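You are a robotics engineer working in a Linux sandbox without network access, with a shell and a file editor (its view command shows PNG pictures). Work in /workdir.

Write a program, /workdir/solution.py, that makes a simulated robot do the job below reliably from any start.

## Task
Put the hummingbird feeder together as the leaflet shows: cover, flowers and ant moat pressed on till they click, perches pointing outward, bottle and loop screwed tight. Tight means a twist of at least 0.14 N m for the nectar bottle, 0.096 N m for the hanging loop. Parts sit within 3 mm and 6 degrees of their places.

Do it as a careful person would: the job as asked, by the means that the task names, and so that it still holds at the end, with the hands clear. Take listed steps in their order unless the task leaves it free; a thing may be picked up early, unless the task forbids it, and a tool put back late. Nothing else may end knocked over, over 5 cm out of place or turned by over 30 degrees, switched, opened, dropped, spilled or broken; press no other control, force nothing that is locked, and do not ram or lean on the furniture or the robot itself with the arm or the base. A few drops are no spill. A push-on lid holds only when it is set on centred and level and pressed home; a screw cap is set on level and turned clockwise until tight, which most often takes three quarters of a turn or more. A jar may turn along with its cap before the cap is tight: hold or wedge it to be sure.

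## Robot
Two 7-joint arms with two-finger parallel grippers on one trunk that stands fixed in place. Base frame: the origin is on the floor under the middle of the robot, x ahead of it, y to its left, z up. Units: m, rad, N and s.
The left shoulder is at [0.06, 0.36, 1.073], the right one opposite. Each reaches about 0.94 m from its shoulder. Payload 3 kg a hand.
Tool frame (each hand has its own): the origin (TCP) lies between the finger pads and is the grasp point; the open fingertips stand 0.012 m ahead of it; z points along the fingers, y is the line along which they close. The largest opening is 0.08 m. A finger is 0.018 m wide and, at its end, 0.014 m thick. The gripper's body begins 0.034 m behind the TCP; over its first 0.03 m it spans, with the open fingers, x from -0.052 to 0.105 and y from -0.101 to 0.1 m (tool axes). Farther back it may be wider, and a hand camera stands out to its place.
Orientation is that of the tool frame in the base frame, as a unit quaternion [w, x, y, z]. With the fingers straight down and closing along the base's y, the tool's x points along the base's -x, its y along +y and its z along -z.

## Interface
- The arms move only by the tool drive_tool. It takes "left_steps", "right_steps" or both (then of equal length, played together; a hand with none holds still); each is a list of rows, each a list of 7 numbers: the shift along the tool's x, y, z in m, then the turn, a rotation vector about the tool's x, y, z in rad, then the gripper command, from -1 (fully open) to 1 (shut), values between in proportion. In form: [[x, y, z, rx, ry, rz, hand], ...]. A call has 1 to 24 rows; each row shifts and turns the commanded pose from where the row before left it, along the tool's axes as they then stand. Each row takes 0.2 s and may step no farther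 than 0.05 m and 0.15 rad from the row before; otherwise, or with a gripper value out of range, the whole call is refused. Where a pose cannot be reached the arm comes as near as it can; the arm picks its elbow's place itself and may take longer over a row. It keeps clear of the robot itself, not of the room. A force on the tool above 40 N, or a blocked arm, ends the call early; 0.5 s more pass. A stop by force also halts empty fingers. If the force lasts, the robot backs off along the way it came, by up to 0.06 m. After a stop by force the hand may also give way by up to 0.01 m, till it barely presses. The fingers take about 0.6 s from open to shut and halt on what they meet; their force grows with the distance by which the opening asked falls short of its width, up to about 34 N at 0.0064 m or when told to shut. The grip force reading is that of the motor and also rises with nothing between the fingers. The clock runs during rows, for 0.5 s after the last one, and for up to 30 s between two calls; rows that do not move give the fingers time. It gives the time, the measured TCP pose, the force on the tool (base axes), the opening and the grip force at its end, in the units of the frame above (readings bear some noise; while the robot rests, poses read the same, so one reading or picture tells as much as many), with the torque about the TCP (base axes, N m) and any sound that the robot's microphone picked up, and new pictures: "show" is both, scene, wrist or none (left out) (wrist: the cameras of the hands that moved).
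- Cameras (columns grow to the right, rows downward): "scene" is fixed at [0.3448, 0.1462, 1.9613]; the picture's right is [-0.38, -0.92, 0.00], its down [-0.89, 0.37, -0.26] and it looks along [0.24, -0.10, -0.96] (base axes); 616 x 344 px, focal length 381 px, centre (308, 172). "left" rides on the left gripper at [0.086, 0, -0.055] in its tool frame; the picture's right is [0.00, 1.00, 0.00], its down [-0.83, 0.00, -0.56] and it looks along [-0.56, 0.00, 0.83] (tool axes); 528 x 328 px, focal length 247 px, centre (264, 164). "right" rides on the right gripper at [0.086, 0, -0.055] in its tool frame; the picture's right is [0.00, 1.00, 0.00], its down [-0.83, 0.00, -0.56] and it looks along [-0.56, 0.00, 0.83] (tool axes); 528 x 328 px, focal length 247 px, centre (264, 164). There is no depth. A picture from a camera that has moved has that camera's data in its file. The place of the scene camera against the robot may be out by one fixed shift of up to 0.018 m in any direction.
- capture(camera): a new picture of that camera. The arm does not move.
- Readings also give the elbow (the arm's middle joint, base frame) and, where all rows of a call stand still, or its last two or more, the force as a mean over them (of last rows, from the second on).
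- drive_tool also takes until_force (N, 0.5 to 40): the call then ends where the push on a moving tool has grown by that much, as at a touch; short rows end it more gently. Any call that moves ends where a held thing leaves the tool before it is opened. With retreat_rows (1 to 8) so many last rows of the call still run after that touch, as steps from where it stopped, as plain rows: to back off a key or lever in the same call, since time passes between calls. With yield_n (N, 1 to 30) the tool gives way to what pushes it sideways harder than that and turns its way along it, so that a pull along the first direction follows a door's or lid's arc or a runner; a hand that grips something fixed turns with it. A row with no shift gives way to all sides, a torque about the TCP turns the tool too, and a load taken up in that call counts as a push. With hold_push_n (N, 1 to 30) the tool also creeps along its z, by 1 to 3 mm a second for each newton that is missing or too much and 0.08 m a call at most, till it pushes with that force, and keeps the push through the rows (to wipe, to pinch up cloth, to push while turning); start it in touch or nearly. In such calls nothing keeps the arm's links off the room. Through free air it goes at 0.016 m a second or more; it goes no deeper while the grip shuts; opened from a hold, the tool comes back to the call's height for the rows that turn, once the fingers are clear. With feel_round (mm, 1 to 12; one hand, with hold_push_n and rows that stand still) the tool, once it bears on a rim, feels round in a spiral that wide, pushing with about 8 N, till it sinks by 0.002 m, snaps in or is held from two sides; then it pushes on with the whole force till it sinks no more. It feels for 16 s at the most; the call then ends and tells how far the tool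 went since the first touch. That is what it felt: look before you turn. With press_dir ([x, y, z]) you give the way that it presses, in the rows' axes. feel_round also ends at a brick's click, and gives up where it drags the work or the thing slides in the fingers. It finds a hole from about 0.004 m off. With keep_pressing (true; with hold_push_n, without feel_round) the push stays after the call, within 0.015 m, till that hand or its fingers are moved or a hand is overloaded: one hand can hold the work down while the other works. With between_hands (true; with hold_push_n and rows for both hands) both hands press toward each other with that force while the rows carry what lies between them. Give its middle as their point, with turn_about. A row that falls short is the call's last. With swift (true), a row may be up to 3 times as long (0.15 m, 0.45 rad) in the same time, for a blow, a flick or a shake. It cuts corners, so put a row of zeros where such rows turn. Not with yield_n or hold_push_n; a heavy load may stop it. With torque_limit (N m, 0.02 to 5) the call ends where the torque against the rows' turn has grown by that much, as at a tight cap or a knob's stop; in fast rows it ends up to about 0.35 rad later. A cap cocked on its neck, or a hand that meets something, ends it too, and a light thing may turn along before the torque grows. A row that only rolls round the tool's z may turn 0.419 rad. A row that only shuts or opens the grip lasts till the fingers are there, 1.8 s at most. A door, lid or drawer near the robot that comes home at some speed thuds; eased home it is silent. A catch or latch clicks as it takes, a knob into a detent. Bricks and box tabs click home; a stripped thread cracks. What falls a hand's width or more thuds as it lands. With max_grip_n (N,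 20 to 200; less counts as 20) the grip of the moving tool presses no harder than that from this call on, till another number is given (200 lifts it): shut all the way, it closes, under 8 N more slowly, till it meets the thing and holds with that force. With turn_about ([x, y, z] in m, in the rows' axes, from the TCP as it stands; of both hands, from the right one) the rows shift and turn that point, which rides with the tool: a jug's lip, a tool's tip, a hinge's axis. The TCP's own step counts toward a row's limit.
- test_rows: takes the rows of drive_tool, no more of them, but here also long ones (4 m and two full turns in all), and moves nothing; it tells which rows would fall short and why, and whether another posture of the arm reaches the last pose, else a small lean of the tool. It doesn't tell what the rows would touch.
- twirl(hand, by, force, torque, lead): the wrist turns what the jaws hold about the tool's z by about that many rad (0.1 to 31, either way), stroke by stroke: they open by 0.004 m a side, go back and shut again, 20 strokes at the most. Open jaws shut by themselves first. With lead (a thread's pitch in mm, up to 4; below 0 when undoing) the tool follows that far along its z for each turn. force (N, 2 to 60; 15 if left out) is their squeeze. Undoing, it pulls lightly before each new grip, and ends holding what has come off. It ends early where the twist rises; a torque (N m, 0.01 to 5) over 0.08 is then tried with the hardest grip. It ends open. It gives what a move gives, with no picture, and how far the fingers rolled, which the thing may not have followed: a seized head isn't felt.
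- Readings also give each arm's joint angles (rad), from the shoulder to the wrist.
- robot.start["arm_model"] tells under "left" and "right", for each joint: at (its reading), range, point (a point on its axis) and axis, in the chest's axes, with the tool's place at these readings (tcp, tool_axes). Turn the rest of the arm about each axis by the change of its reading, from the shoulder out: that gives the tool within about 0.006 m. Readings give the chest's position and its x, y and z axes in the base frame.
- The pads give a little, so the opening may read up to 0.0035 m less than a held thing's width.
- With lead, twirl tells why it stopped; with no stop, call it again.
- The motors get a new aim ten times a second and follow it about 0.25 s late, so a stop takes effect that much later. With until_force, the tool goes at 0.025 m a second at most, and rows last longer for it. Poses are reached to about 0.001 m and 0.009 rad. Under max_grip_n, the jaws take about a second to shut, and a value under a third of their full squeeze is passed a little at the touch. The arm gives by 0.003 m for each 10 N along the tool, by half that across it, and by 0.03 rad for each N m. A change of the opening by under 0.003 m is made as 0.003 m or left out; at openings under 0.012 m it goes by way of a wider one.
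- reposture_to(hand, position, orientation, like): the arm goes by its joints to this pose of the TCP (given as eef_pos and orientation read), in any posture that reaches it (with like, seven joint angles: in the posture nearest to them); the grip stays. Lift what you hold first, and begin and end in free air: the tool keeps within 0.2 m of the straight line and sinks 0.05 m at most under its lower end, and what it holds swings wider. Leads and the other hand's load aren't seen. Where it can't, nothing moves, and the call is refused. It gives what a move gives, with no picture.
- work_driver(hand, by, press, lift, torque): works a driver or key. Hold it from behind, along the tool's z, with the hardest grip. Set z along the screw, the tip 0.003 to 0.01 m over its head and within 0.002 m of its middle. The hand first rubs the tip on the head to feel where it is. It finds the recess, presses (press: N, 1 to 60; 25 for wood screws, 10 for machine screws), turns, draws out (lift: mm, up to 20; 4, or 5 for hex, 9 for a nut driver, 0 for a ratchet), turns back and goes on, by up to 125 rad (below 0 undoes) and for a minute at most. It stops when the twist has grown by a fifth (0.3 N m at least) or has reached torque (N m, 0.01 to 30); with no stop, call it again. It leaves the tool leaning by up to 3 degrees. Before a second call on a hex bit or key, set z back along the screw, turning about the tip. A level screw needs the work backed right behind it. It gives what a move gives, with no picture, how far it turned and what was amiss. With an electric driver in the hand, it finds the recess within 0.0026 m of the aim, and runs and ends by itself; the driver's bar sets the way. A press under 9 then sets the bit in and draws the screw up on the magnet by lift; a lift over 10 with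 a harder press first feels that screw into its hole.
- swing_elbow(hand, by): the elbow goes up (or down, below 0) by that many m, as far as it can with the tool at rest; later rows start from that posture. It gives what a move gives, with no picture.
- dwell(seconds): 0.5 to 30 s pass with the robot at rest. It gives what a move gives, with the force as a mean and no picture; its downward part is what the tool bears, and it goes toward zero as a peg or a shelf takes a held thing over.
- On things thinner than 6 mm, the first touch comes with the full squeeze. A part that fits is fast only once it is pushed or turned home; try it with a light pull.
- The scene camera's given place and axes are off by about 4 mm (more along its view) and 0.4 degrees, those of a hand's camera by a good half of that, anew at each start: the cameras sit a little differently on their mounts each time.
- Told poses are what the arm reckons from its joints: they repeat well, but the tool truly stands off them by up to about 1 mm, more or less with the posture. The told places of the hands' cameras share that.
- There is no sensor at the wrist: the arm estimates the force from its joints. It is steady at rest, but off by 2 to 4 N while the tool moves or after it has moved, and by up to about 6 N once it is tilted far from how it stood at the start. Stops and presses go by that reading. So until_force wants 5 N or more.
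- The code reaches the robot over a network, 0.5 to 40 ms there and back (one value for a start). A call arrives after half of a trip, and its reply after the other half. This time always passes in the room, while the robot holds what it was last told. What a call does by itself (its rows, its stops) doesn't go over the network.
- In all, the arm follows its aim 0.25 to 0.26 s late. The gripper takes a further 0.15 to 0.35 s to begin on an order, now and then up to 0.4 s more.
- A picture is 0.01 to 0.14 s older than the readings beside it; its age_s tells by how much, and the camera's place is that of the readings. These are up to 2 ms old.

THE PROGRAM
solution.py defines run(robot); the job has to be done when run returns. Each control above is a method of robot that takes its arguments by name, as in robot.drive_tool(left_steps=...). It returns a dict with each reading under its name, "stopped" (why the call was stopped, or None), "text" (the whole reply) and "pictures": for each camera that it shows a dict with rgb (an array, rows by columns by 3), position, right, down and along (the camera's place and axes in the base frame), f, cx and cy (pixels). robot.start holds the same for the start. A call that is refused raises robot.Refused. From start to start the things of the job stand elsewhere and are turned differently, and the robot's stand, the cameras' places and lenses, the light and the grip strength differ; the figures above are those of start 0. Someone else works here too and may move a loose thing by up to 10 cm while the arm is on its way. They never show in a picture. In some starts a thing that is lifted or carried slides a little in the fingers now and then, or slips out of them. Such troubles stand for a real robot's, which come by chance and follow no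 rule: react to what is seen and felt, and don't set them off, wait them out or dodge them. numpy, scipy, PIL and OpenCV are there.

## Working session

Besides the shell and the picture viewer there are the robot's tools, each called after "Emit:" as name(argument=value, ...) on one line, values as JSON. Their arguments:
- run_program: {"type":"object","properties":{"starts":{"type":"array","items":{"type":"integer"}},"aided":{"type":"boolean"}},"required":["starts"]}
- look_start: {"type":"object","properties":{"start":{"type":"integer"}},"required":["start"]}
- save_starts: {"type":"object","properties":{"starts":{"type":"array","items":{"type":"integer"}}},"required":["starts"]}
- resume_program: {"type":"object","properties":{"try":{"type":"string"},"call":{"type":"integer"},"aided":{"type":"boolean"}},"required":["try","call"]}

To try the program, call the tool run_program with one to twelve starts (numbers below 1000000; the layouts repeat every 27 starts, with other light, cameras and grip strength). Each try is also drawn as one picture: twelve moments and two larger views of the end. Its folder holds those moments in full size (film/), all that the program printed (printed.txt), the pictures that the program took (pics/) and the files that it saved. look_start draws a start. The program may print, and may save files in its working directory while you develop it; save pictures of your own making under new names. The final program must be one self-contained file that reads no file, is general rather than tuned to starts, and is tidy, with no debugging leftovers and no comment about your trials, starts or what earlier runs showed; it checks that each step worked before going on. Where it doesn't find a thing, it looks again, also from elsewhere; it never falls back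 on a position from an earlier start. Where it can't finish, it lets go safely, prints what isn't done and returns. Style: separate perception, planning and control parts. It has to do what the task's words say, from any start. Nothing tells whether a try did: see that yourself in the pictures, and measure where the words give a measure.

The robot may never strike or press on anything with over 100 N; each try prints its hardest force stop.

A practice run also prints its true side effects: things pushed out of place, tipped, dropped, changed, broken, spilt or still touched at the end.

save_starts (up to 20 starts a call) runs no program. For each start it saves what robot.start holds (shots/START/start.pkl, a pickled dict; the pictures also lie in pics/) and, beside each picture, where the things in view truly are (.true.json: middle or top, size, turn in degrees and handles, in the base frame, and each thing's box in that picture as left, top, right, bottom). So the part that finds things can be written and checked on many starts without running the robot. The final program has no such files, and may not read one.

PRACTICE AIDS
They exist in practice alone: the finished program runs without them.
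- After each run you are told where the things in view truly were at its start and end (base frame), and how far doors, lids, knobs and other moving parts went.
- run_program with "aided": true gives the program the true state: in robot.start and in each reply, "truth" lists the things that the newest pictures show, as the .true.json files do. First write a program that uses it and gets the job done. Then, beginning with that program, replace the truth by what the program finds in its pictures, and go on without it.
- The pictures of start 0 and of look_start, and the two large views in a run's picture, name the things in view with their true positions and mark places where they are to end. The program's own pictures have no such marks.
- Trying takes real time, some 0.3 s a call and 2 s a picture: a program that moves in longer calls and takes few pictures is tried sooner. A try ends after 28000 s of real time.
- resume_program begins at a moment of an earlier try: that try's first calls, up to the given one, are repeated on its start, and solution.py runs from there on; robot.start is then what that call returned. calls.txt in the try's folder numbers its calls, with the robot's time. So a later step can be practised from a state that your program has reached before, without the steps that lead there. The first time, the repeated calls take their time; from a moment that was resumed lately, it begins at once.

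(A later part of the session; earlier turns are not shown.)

```bash
cd /workdir/dev; cat src/50_job.py | head -420
```

```text
Load = namedtuple("Load", "arm part grasp origin")      # the origin is the tool's pose at the pick

SETBACKS = (Trouble, ValueError, cv2.error)     # the last two come from a picture that has nothing to measure


class Job:
    # Places of a hand from its shoulder: ahead, inward, up.
    STATIONS = ((0.42, -0.04, 0.10), (0.60, -0.04, 0.14), (0.60, 0.21, 0.14), (0.42, 0.21, 0.10))
    MORE_STATIONS = ((0.33, 0.08, 0.16), (0.50, -0.12, 0.18), (0.66, 0.08, 0.15), (0.52, 0.36, 0.16))
    PARKING = (0.36, -0.05, 0.09)
    # Places about the aim at which the loop is tried on its stud, the nearest first.
    DABS = sorted((polar(0.0017 * i, 0) + polar(0.0017 * j, 60) for i in range(-3, 4) for j in range(-3, 4)),
                  key=np.linalg.norm)[:31]
    MOST_SETBACKS = 12      # while one part is put in its place
    MOST_STEPS = 200
    MOST_SKEW = 2.5         # that is left to a perch

    def __init__(self, robot):
        self.arms = {side: Arm(robot, side) for side in ("left", "right")}
        self.scene = self.planner = self.load = None
        self.active = None      # the arm that is out of its parking place
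        self.witness = None     # the arm that has just measured the feeder
        self.screwed = 0.0      # how far the part that was last put on has been screwed
        self.tight = []
        self.trimmed = []       # the perches that have been seen to since the feeder was last touched
        self.spare_turns = 4    # of the whole feeder, to get at a crooked perch
        self.turn_owed = 0.0    # how far the feeder is still to be turned along with the tight loop
        self.setbacks = Counter()       # by the number of parts that were in place

    # ------------------------------------------------------------ the order of work

    def assemble(self):
        for _ in range(self.MOST_STEPS):
            try:
                if not self.advance():
                    return
            except SETBACKS as trouble:
                self.recover(trouble)
        raise Trouble("the work makes no headway")

    def undone(self):
        """The kinds of parts that are not yet all in place and tight."""
        return [kind for kind in KINDS if not self.scene or len(self.scene.fitted(kind)) < kind.count
                or kind in TOP_GRIPS and self.scene.fitted(kind)[0] not in self.tight]

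    def advance(self):
        """Does the next step of the leaflet; tells whether there was one."""
        if self.scene is None:
            self.survey()
        if self.scene.site is None:
            self.scene.site = self.planner.choose_site()
            for loop in self.scene.lying(LOOP):     # from afar it is hard to tell which way it lies
                loop.doubtful = all(apart(loop.middle, arm.reach.shoulder) > 0.8 for arm in self.arms.values())
        doubtful, undone = [part for part in self.scene.loose if part.doubtful], self.undone()
        if doubtful:
            self.inspect(doubtful[0])
        elif undone and self.scene.lying(undone[0]):
            self.carry_out(self.planner.next_move(undone[0]))
        elif undone:
            self.tighten(self.scene.fitted(undone[0])[0])
        elif jolted := [perch for perch in self.scene.fitted(PERCH) if perch not in self.trimmed]:
            self.trim(jolted[0])
        elif self.scene.worst_skew() > 4.5 and self.spare_turns:     # tightening again brings it round to the arms
            self.spare_turns, self.tight, self.trimmed = self.spare_turns - 1, self.scene.fitted(BOTTLE), []
        else:
            self.park()
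            return False
        return True

    def recover(self, trouble):
        """Empties the hand and takes stock again."""
        stage = len(self.scene.feeder) if self.scene else 0
        while self.setbacks[stage] < self.MOST_SETBACKS:
            self.setbacks[stage] += 1
            print(f"Setback: {trouble}. Looking again.")
            try:
                self.let_go()
                self.survey()
                return
            except SETBACKS as further:
                trouble = further
        raise trouble

    def let_go(self):
        """Puts back what is held, opens the hand and draws it away."""
        arm = self.active
        if arm is None:
            return
        arm.play([arm.STILL] * 5)       # emptied fingers take a moment to shut
        if self.load and arm.holds(self.load.grasp.width):
            arm.play(arm.steps([raised(arm.pose, 0.03)]))
            self.travel(arm, raised(self.load.origin, Planner.HOVER))
            arm.feel(self.load.origin, 7, 0.003)
        self.load = None
        arm.set_opening(min(arm.width + 0.012, FULL_OPENING) if arm.opening == 0 else arm.opening)
        if self.scene and arm.pose[2, 3] < self.scene.top.height + 0.24:
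            arm.play(arm.steps([backed(arm.pose, 0.05)]))
        self.park()

    # ------------------------------------------------------------ getting about

    def travel(self, arm, goal, opening=None):
        if self.active is not arm:
            self.park()
        self.active = arm
        arm.opening = opening or arm.opening
        if not self.load:
            arm.lift_elbow()
        if self.scene is None:
            arm.follow(arm.reach.between(arm.pose, goal))
            return
        boxes, carried = gripper_boxes(opening or arm.width), [self.load.part] if self.load else []
        if self.load:
            points = moved(inverse(self.load.grasp.pose), self.load.part.kind.points)
            boxes = np.r_[boxes, [np.c_[points.min(axis=0), points.max(axis=0)]]]
        arm.follow(self.planner.obstacles(*carried).route(arm.reach, arm.pose, goal, boxes, bool(carried)) or [goal])

    def park(self):
        if self.active:
            self.travel(self.active, self.active.reach.station(*self.PARKING), FULL_OPENING)
            self.active.unwind()
        self.active = None

    # ------------------------------------------------------------ looking

    def survey(self):
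        """Finds everything from above, and from more places if something is missing."""
        views, self.witness = [], None
        for stations in (self.STATIONS, self.MORE_STATIONS):
            for arm in self.arms.values():
                for station in stations:
                    self.travel(arm, arm.reach.station(*station), FULL_OPENING)
                    views.append(arm.look())
            try:
                if self.scene is None or self.scene.site is None:
                    self.scene = Scene(find_top(views))
                    self.planner = Planner(self.scene, [arm.reach for arm in self.arms.values()])
            except Trouble:
                if stations is self.MORE_STATIONS:
                    raise
                continue
            self.scene.take_stock(views)
            if not self.scene.missing():
                return
        if self.scene.site is None:
            raise Trouble(f"not in sight: {', '.join(kind.name for kind in self.scene.missing())}")
        self.scene.find_strays(views)

    def look_from(self, arm, poses):
        views = []
        for pose in poses:
            self.travel(arm, pose, FULL_OPENING)
            views.append(arm.look(self.scene.top))
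        return views

    def inspect(self, part):
        """Looks at a part from several sides, with the arm that is nearer unless the other sees much more of it."""
        arm, poses = max(((arm, self.planner.viewpoints(arm.reach, part)) for arm in self.arms.values()),
                         key=lambda choice: len(choice[1]) + 2 * choice[0].calibrated
                         - 5 * apart(choice[0].reach.shoulder, part.middle))
        if not arm.calibrated:
            self.calibrate(arm)
        self.scene.inspect(self.look_from(arm, poses[::2] if len(poses) > 6 else poses), part)

    def calibrate(self, arm):
        """Measures how the camera sits on the hand, and the height of the top, from views all about a part."""
        scene = self.scene
        targets = (scene.fitted(COVER) or scene.fitted(BASE)) + [
            part for part in scene.loose if not (part.doubtful or part.askew or part.kind in (BOTTLE, LOOP))]
        choices = [(part, poses) for part in targets if len(poses := self.planner.viewpoints(arm.reach, part)) >= 5]
        if not choices:
            return False
        target, poses = max(choices, key=lambda choice: len(choice[1]) + 60 * choice[0].kind.radius)
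        views = self.look_from(arm, poses)
        with contextlib.suppress(Trouble):      # a camera that is far off its told place fits only all views together
            (scene.measure if target in scene.loose else scene.measure_feeder)(views[0], target)
        fit = fit_outlines(views, [target], scene.others(target), target.pose, (0.01, 0.01, 0.005, 0, 0, 0.05),
                           (8, 8, 5, 3, 2, 2), (0.002,) * 3 + (0.005,) * 3)
        if fit.support < 0.6:
            raise Trouble(f"the {target.kind.name} is not where it was")
        arm.mount, arm.calibrated = arm.mount @ fit.mount, True
        arm.offset = arm.offset - fit.motion[2, 3] * Z
        return True

    def look_at_feeder(self, arm):
        cover = self.scene.fitted(COVER)[0]
        for view in self.look_from(arm, self.planner.viewpoints(arm.reach, cover)[:1]):
            self.scene.measure_feeder(view, cover)
        self.witness = arm

    def check_load(self, view):
        """Measures how the held part sits between the fingers."""
        arm, part, grasp, _ = self.load
        part.pose = arm.pose @ inverse(grasp.pose)
        part.pose = measure_held(view, part, arm.pose, self.scene.others(part))
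        self.load = self.load._replace(grasp=grasp._replace(pose=inverse(part.pose) @ arm.pose))

    # ------------------------------------------------------------ moving a part

    def carry_out(self, move):
        arm, part = self.arms[move.reach.side], move.part
        if not arm.calibrated and self.calibrate(arm):
            return
        if move.seated and part.kind in (BOTTLE, MOAT, LOOP) and self.witness is not arm:   # held, they hide the feeder
            self.look_at_feeder(arm)
            return
        expected, part.doubtful = part.pose, True       # till the move has come to a good end
        self.travel(arm, backed(expected @ move.grasp.pose, Planner.STANDOFF), move.grasp.opening)
        try:
            self.scene.measure(arm.look(self.scene.top), part)
        except Trouble:
            arm.reach.shunned.append(expected @ move.grasp.pose)
            raise
        if not (within(expected, part.pose, 0.015, 20) and self.planner.allows(move)):
            part.doubtful = False
            return
        if move.grasp.width == 0:
            self.drag(arm, part, move.grasp, (move.goal - expected)[:3, 3])
            return
        self.pick(arm, part, move.grasp)
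        self.travel(arm, raised(move.goal @ move.grasp.pose, Planner.HOVER))
        self.witness, self.trimmed = None, []
        if move.seated and part.kind is not BASE:
            self.seat(move.goal)
        else:
            self.lay(move.goal)
        if move.seated:
            self.scene.count_in(part)
            self.screwed = 0.0
        else:
            part.past.append(expected)
        released = arm.pose @ inverse(self.load.grasp.pose)
        self.release()
        if move.seated:
            self.scene.confirm(arm.look(self.scene.top), part)
            if part.kind is PERCH and apart(released[:3, 3], part.position) > 0.006:
                self.scene.count_out(part)
                raise Trouble("the perch has come down beside its peg")
        elif part.askew:        # how it has toppled remains to be seen
            part.pose = part.kind.laid(part.pose, self.scene.top.height)
        else:
            part.pose = part.kind.laid(part.pose, self.scene.top.height)
            self.scene.measure(arm.look(self.scene.top), part)
            part.doubtful = False

    @staticmethod
    def approach(arm, tool, part):
        """Brings the open fingers along the tool's axis round a part."""
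        arm.follow([backed(tool, 0.06), backed(tool, 0.035)], exact=True)
        if arm.feel(tool, 8, 0.004) > 0.003 and arm.feel(tool, 8) > 0.003:
            arm.reach.shunned.append(tool)
            raise Trouble(f"something is in the way at the {part.kind.name}")

    @staticmethod
    def drag(arm, part, grasp, shift):
        """Slides a part over the ground with a fingertip that presses on it or is hooked into it."""
        tool = part.pose @ grasp.pose
        arm.follow([backed(raised(tool, 0.015), 0.03), raised(tool, 0.015)], exact=True)
        if arm.press(tool[2, 3], 6) > 0.003:
            arm.press(tool[2, 3], 6)
        arm.slide(shift, pressing=arm.pose[2, 3] > tool[2, 3] - 0.002)
        part.pose = shifted(part.pose, shift / 2)       # how far it has followed remains to be seen
        arm.follow([raised(arm.pose, 0.02), backed(raised(arm.pose, 0.02), 0.04)])

    def pick(self, arm, part, grasp):
        tool = part.pose @ grasp.pose
        self.approach(arm, tool, part)
        if not arm.grip(grasp.width):
            arm.reach.shunned.append(tool)
            raise Trouble(f"the fingers missed the {part.kind.name}")
        miss = inverse(tool) @ arm.pose     # of this, the pads take out what lies across them
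        held = grasp.pose @ frame(miss[:3, 3] * (X + Z), rotation(rotation_vector(miss[:3, :3]) * Y))
        self.load = Load(arm, part, grasp._replace(pose=held), arm.pose)
        arm.follow([raised(arm.pose, 0.02)])

    def lay(self, goal):
        arm, part, grasp, _ = self.load
        tool = goal @ grasp.pose
        arm.follow([raised(tool, 0.03)], exact=True)
        if arm.feel(tool, 6, 0.003) > 0.004 and arm.feel(tool, 7) > 0.014:
            raise Trouble(f"something is in the way of the {part.kind.name}")
        part.pose = goal

    def seat(self, goal):
        """Puts the held part onto the one that takes it, and presses it home if it is one that clicks."""
        arm, part = self.load.arm, self.load.part
        joint = JOINTS[part.kind]
        onto = self.scene.fitted(joint.onto)[0]
        seat = inverse(onto.pose) @ goal
        for _ in range(3):
            if part.kind is LOOP:       # from higher up, more of the moat shows beside the fingers
                arm.follow([raised(arm.pose, 0.027)])
            view, last_seen = arm.look(self.scene.top), onto.position
            self.check_load(view)
            self.scene.measure_feeder(view, onto, [part])
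            if part.kind is LOOP:       # the moat's far rim alone tells no more than the look before the pick
                self.scene.move_feeder(frame((last_seen - onto.position) / 2))
            goal = onto.pose @ seat
            tool = goal @ self.load.grasp.pose
            if not self.planner.leaves_room(part, arm.reach, tool, self.load.grasp.opening):
                raise Trouble(f"the {part.kind.name} cannot be seated as it is held")
            if part.kind is LOOP:
                tool = self.find_stud(arm, tool, joint)
            else:
                arm.follow([raised(tool, joint.lead + 0.008)], exact=True)
            if self.insert(arm, tool[2, 3], joint):
                part.pose = goal
                return
            arm.follow([raised(arm.pose, 0.012), raised(tool, Planner.HOVER)])
        raise Trouble(f"the {part.kind.name} does not go on")

    @classmethod
    def find_stud(cls, arm, tool, joint):
        """Gauges the stud's height with the rim of the loop's nut, then dabs about till the nut drops on.

        Feeling round would drag the feeder along. Gives the tool's pose at which the loop is home.
        """
        arm.follow([backed(raised(tool, joint.lead + 0.008), 0.006)], exact=True)
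        miss = arm.press(tool[2, 3] + 0.002, 6) + 0.002 - joint.lead
        for dab in cls.DABS if abs(miss) < 0.0045 else ():
            home = shifted(tool, dab + miss * Z)
            arm.follow([raised(arm.pose, 0.003), raised(home, joint.lead + 0.003)], exact=True)
            if any(arm.press(home[2, 3], force) < joint.entry for force in (6, 9)):
                return home
        raise Trouble("the moat's stud is not where it was")

    @staticmethod
    def insert(arm, height, joint):
        """Lowers the tool to the height at which the part is home; tells whether the part went on."""
        arm.clicked, rest = False, height + joint.rest
        if all(arm.press(rest, force) > joint.entry - joint.rest for force in (6, 9)):
            arm.search()
            if arm.pose[2, 3] > height + joint.entry and not arm.clicked:
                return False
        if not joint.clicks:
            if arm.press(rest, 9) > 0.0015:
                arm.press(rest, 16)
            return True
        for force in (14, 21, 28, 34):
            if not arm.clicked:
                arm.press(height, force)
        return arm.clicked

    def release(self):
        arm, _, grasp, _ = self.load
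        self.load = None
        arm.set_opening(grasp.opening)
        clear = raised(arm.pose, 0.008)     # level fingers would brush the part below
        arm.follow([clear, clear, backed(clear, 0.045)])

    # ------------------------------------------------------------ screwing

    def tighten(self, part):
        """Screws a part on from above, stroke by stroke."""
        kind, joint, home = part.kind, JOINTS[part.kind], part.position.copy()
        unconfirmed = kind is LOOP      # it is easily knocked off till its thread has taken
        self.turn_owed = self.planner.handy_turn() if kind is LOOP else 0
        while self.screwed < 360 * (joint.turns + 2):
            reach, tool, stroke = self.planner.screwing(part, self.active and self.active.reach)
            arm = self.arms[reach.side]
            tool = self.grip_from_above(arm, tool, part, home, unconfirmed)
            unconfirmed = False
            try:
                if self.turn_by(arm, part, stroke):
                    return
            finally:
                arm.unhand(TOP_GRIPS[kind].opening, joint.press)
                arm.follow([raised(frame(tool[:3, 3], arm.pose[:3, :3]), 0.035)])
        raise Trouble(f"the {kind.name} does not come tight")

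    def grip_from_above(self, arm, tool, part, home, unconfirmed):
        """Grips a standing part, a little toward its home lest the feeder creep away; gives the tool's pose."""
        scene, top_grip = self.scene, TOP_GRIPS[part.kind]
        self.travel(arm, raised(tool, 0.035), top_grip.opening)
        view = arm.look(scene.top)
        scene.measure_feeder(view, scene.feeder[0])
        if unconfirmed:
            scene.confirm(view, part)
        homeward = np.clip(0.6 * (home - part.position), -0.0012, 0.0012)
        tool = shifted(tool, (part.position + homeward - tool[:3, 3]) * (X + Y))
        arm.follow([raised(tool, 0.03)], exact=True)
        if arm.feel(tool, 8, 0.004) > 0.003 and arm.feel(tool, 8) > 0.003:
            raise Trouble(f"something is in the way at the {part.kind.name}")
        if not arm.grip(top_grip.width):
            raise Trouble(f"the fingers missed the {part.kind.name}")
        return tool

    def turn_by(self, arm, part, stroke):
        """Turns the gripped part; tells whether it is tight, as it is when the feeder turns along under the press."""
        scene, joint = self.scene, JOINTS[part.kind]
        top, full = scene.fitted(joint.onto)[0].position[2] + seats(part.kind)[0][2, 3], 360 * joint.turns
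        run_up = 15 * int(np.clip((full - 45 - self.screwed) // 15, 0, stroke // 15))
        for angle in [run_up] * (run_up > 0) + [15] * ((stroke - run_up) // 15):
            arm.screw(angle, joint.press)
            view = arm.look(scene.top)
            slip = -scene.measure_feeder(view, scene.feeder[0])
            self.screwed, self.turn_owed = self.screwed + angle - slip, self.turn_owed - slip
            part.pose = turned(part.pose, slip - angle)
            part.pose[2, 3] = top - joint.depth * min(self.screwed / full, 1)
            if angle == 15 and slip > 6 and arm.bearing > 0.7 * joint.press:
                self.tight.append(part)
                scene.measure_tabs(view)
                if part.kind is not LOOP or self.turn_owed < slip / 2:
                    return True
        return False

    # ------------------------------------------------------------ the last touch

    def trim(self, perch):
        """Looks whether a perch, which has some play on its peg, still points straight out; nudges it till it does."""
        scene, shortfalls, way = self.scene, Counter(), None        # of the nudges so far, by their way
        reach, outlook = self.planner.outlook(perch, self.active and self.active.reach)
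        for tries_left in reversed(range(7)):
            scene.confirm(*self.look_from(self.arms[reach.side], [outlook]), perch)
            skew = scene.skew(perch)
            shortfalls[way] -= skew
            way = -np.sign(skew)
            if abs(skew) < self.MOST_SKEW or not tries_left or not self.nudge(perch, way, shortfalls[way] - skew):
                break
        self.trimmed.append(perch)
```

```bash
cd /workdir/dev; cat > unused.py <<'E'
import ast,re,collections
src=open('/workdir/solution.py').read()
t=ast.parse(src)
names=[]
for n in ast.walk(t):
    if isinstance(n,(ast.FunctionDef,ast.ClassDef)): names.append(n.name)
for n in t.body:
    if isinstance(n,ast.Assign):
        for x in n.targets:
            for y in ast.walk(x):
                if isinstance(y,ast.Name): names.append(y.id)
    if isinstance(n,(ast.Import,ast.ImportFrom)):
        for a in n.names: names.append((a.asname or a.name).split('.')[0])
for c in ast.walk(t):
    if isinstance(c,ast.ClassDef):
        for n in c.body:
            if isinstance(n,ast.Assign):
                for x in n.targets:
                    for y in ast.walk(x):
                        if isinstance(y,ast.Name): names.append(y.id)
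for n in sorted(set(names)):
    if len(re.findall(r'\b'+n+r'\b',src))<2: print('unused',n)
print(max(len(l) for l in src.splitlines()))
for k in ('print(','open(','truth','pickle','imwrite','.save','sleep'):
    for i,l in enumerate(src.splitlines()):
        if k in l: print(k,i+1,l.strip()[:120])
E
python unused.py; sed -n 420,520p src/50_job.py; diff <(cat solution_045.py) ../solution.py | head -300
```

```text
unused run
133
print( 2111 print(f"Setback: {trouble}. Looking again.")
print( 2482 print(f"Giving up: {trouble}. Not done: {undone or 'the last check of the perches'}.")
print( 2486 print(f"The hands are not clear: {further}.")
print( 2489 print("Not done: a perch does not point straight out." if crooked else "The feeder is put together.")
        self.trimmed.append(perch)

    def nudge(self, perch, way, angle):
        """Turns a perch with a fingertip against the end of its bar; tells whether an arm gets there."""
        move = self.planner.nudging(perch, way)
        if move.cost == math.inf:
            return False
        arm, self.trimmed = self.arms[move.reach.side], []
        if not arm.calibrated:
            self.calibrate(arm)
        self.travel(arm, backed(move.part.pose @ move.grasp.pose, Planner.STANDOFF), move.grasp.opening)
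        self.scene.confirm(arm.look(self.scene.top), perch)
        start = perch.pose @ frame(-way * Planner.NUDGE_GAP * Y) @ move.grasp.pose
        self.approach(arm, start, perch)
        arm.play(arm.steps([turned(perch.pose, angle) @ move.grasp.pose], 0.001))
        arm.follow([start, start, backed(start, Planner.STANDOFF)])
        perch.pose = turned(perch.pose, -self.scene.skew(perch))
        return True


def run(robot):
    job = Job(robot)
    try:
        job.assemble()
    except SETBACKS as trouble:
        undone = ", ".join(kind.name for kind in job.undone())
        print(f"Giving up: {trouble}. Not done: {undone or 'the last check of the perches'}.")
        try:
            job.let_go()
        except Trouble as further:
            print(f"The hands are not clear: {further}.")
    else:
        crooked = job.scene.worst_skew() > 6
        print("Not done: a perch does not point straight out." if crooked else "The feeder is put together.")
18a19
> from scipy.special import expit
233c234
<           LOOP: Joint(MOAT, 0.007, 0.004, depth=0.003, turns=3, press=16)}
---
>           LOOP: Joint(MOAT, 0.006, 0.0035, depth=0.003, turns=3, press=16)}
1044,1046c1045,1046
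<     def stands_diagonally(self):
<         """Whether the feeder's tabs point about toward the corners of the top, where the arms get at every perch."""
<         return abs(wrapped(azimuth(self.feeder[0].pose[:3, 0]) - azimuth(self.top.pose[:3, 0]) + 48, 90)) < 12
---
>     def worst_skew(self):
>         return max(abs(self.skew(perch)) for perch in self.fitted(PERCH))
1171a1172,1180
>     def measure_tabs(self, view):
>         """Measures the turn of the base by itself, as the cover slips on it while the feeder is turned from above."""
>         base = self.feeder[0]
>         fit = fit_outlines([view], [base], self.others(base), base.pose, (0.001, 0.001, 0, 0, 0, 0.05), (5, 3, 2, 2))
>         if fit.points >= 10 and fit.support > 0.5:
>             motion = turned(base.pose, azimuth(fit.motion[:3, 0])) @ inverse(base.pose)
>             for part in self.fitted(BASE, PERCH):
>                 part.pose = motion @ part.pose
> 
1175,1176c1184,1190
<         others = self.others(part)
<         fit = fit_outlines([view], [part], others, part.pose, (0.001, 0.001, 0.0005, 0, 0, 0.1), (5, 3, 2, 2))
---
>         others, spins = self.others(part), (0,)
>         if part.kind is PERCH and self.fitted(COVER):       # it may have swung on its peg since it was put on
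>             self.measure_tabs(view)
>             spins = (0, 8, -8)
>         fits = {spin: fit_outlines([view], [Part(part.kind, turned(part.pose, spin))], others, part.pose,
>                                    (0.001, 0.001, 0.0005, 0, 0, 0.1), (5, 3, 2, 2)) for spin in spins}
>         spin, fit = max(fits.items(), key=lambda item: item[1].support)
1184c1198
<         elif part.kind in (PERCH, FLOWER, LOOP) and fit.support > 0.4:
---
>         elif part.kind in (PERCH, FLOWER, LOOP) and fit.support > 0.35:
1186c1200
<             part.pose = shifted(turned(part.pose, azimuth(fit.motion[:3, 0])), play)
---
>             part.pose = shifted(turned(part.pose, spin + azimuth(fit.motion[:3, 0])), play)
1564a1579
>     LAG = 0.07              # the share of a turn of the feeder by which its perches stay behind on their pegs
1831a1847,1869
>     def blind_spots(self, angle):
>         """For each perch, whether no arm could nudge it back once the feeder had turned on by an angle."""
>         scene = Scene(self.scene.top)
>         scene.feeder = [Part(part.kind, turned(part.pose, -angle, self.scene.site)) for part in self.scene.feeder]
>         for perch in scene.fitted(PERCH):
>             perch.pose = turned(perch.pose, 6 - scene.skew(perch))
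>         return [Planner(scene, self.reaches).nudging(perch, -1).cost == math.inf for perch in scene.fitted(PERCH)]
> 
>     def handy_turn(self):
>         """How far to turn the whole feeder on, so that the arms get at each perch that may be crooked by then."""
>         perches = self.scene.fitted(PERCH)
>         bearings = np.array([azimuth(perch.position - self.scene.site) for perch in perches])
>         skews = np.array([self.scene.skew(perch) for perch in perches])
>         tried = np.concatenate([bearings - angle for angle in range(0, 90, 10)])
>         blind = np.concatenate([self.blind_spots(angle) for angle in range(0, 90, 10)])
> 
>         def risk(angle):
>             nearness = np.exp(-(wrapped(bearings[:, None] - angle - tried) / 8) ** 2)     # a turn ends only about as planned
>             crooked = expit((np.abs(skews + self.LAG * angle) - 3.5) / 1.5)
>             return crooked @ (nearness @ blind / nearness.sum(axis=1)) + 0.0005 * angle
> 
>         return min(range(10, 135, 5), key=risk)
> 
2008a2047,2049
>     # Places about the aim at which the loop is tried on its stud, the nearest first.
>     DABS = sorted((polar(0.0017 * i, 0) + polar(0.0017 * j, 60) for i in range(-3, 4) for j in range(-3, 4)),
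>                   key=np.linalg.norm)[:31]
2021,2022c2062,2063
<         self.spare_turns = 4    # quarter turns of the whole feeder, to get at a crooked perch
<         self.turn_owed = 0.0    # how far at least the feeder is still to be turned for that
---
>         self.spare_turns = 4    # of the whole feeder, to get at a crooked perch
>         self.turn_owed = 0.0    # how far the feeder is still to be turned along with the tight loop
2057a2099,2100
>         elif self.scene.worst_skew() > 4.5 and self.spare_turns:     # tightening again brings it round to the arms
>             self.spare_turns, self.tight, self.trimmed = self.spare_turns - 1, self.scene.fitted(BOTTLE), []
2286c2329
<             view = arm.look(self.scene.top)
---
>             view, last_seen = arm.look(self.scene.top), onto.position
2288a2332,2333
>             if part.kind is LOOP:       # the moat's far rim alone tells no more than the look before the pick
>                 self.scene.move_feeder(frame((last_seen - onto.position) / 2))
2293c2338,2341
<             arm.follow([raised(tool, joint.lead + 0.008)], exact=True)
---
>             if part.kind is LOOP:
>                 tool = self.find_stud(arm, tool, joint)
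>             else:
>                 arm.follow([raised(tool, joint.lead + 0.008)], exact=True)
2299a2348,2362
>     @classmethod
>     def find_stud(cls, arm, tool, joint):
>         """Gauges the stud's height with the rim of the loop's nut, then dabs about till the nut drops on.
> 
>         Feeling round would drag the feeder along. Gives the tool's pose at which the loop is home.
>         """
>         arm.follow([backed(raised(tool, joint.lead + 0.008), 0.006)], exact=True)
>         miss = arm.press(tool[2, 3] + 0.002, 6) + 0.002 - joint.lead
>         for dab in cls.DABS if abs(miss) < 0.0045 else ():
>             home = shifted(tool, dab + miss * Z)
>             arm.follow([raised(arm.pose, 0.003), raised(home, joint.lead + 0.003)], exact=True)
>             if any(arm.press(home[2, 3], force) < joint.entry for force in (6, 9)):
>                 return home
>         raise Trouble("the moat's stud is not where it was")
> 
2329a2393
>         self.turn_owed = self.planner.handy_turn() if kind is LOOP else 0
2367,2368c2431,2433
<             slip = -scene.measure_feeder(arm.look(scene.top), scene.feeder[0])
<             self.screwed += angle - slip
---
>             view = arm.look(scene.top)
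>             slip = -scene.measure_feeder(view, scene.feeder[0])
>             self.screwed, self.turn_owed = self.screwed + angle - slip, self.turn_owed - slip
2373,2374c2438,2439
<                 self.turn_owed -= slip
<                 if part.kind is not LOOP or self.turn_owed <= 0 and scene.stands_diagonally():
---
>                 scene.measure_tabs(view)
>                 if part.kind is not LOOP or self.turn_owed < slip / 2:
2392,2394d2456
<         if abs(skew) > 4.5 and self.spare_turns:     # tightening again brings it round to the arms
<             self.spare_turns, self.turn_owed = self.spare_turns - 1, 45
<             self.tight, self.trimmed = scene.fitted(BOTTLE), []
2426c2488
<         crooked = any(abs(job.scene.skew(perch)) > 6 for perch in job.scene.fitted(PERCH))
---
>         crooked = job.scene.worst_skew() > 6
```

```bash
cd /workdir/dev; cp ../solution.py solution_051.py
```

```text
(no output)
```

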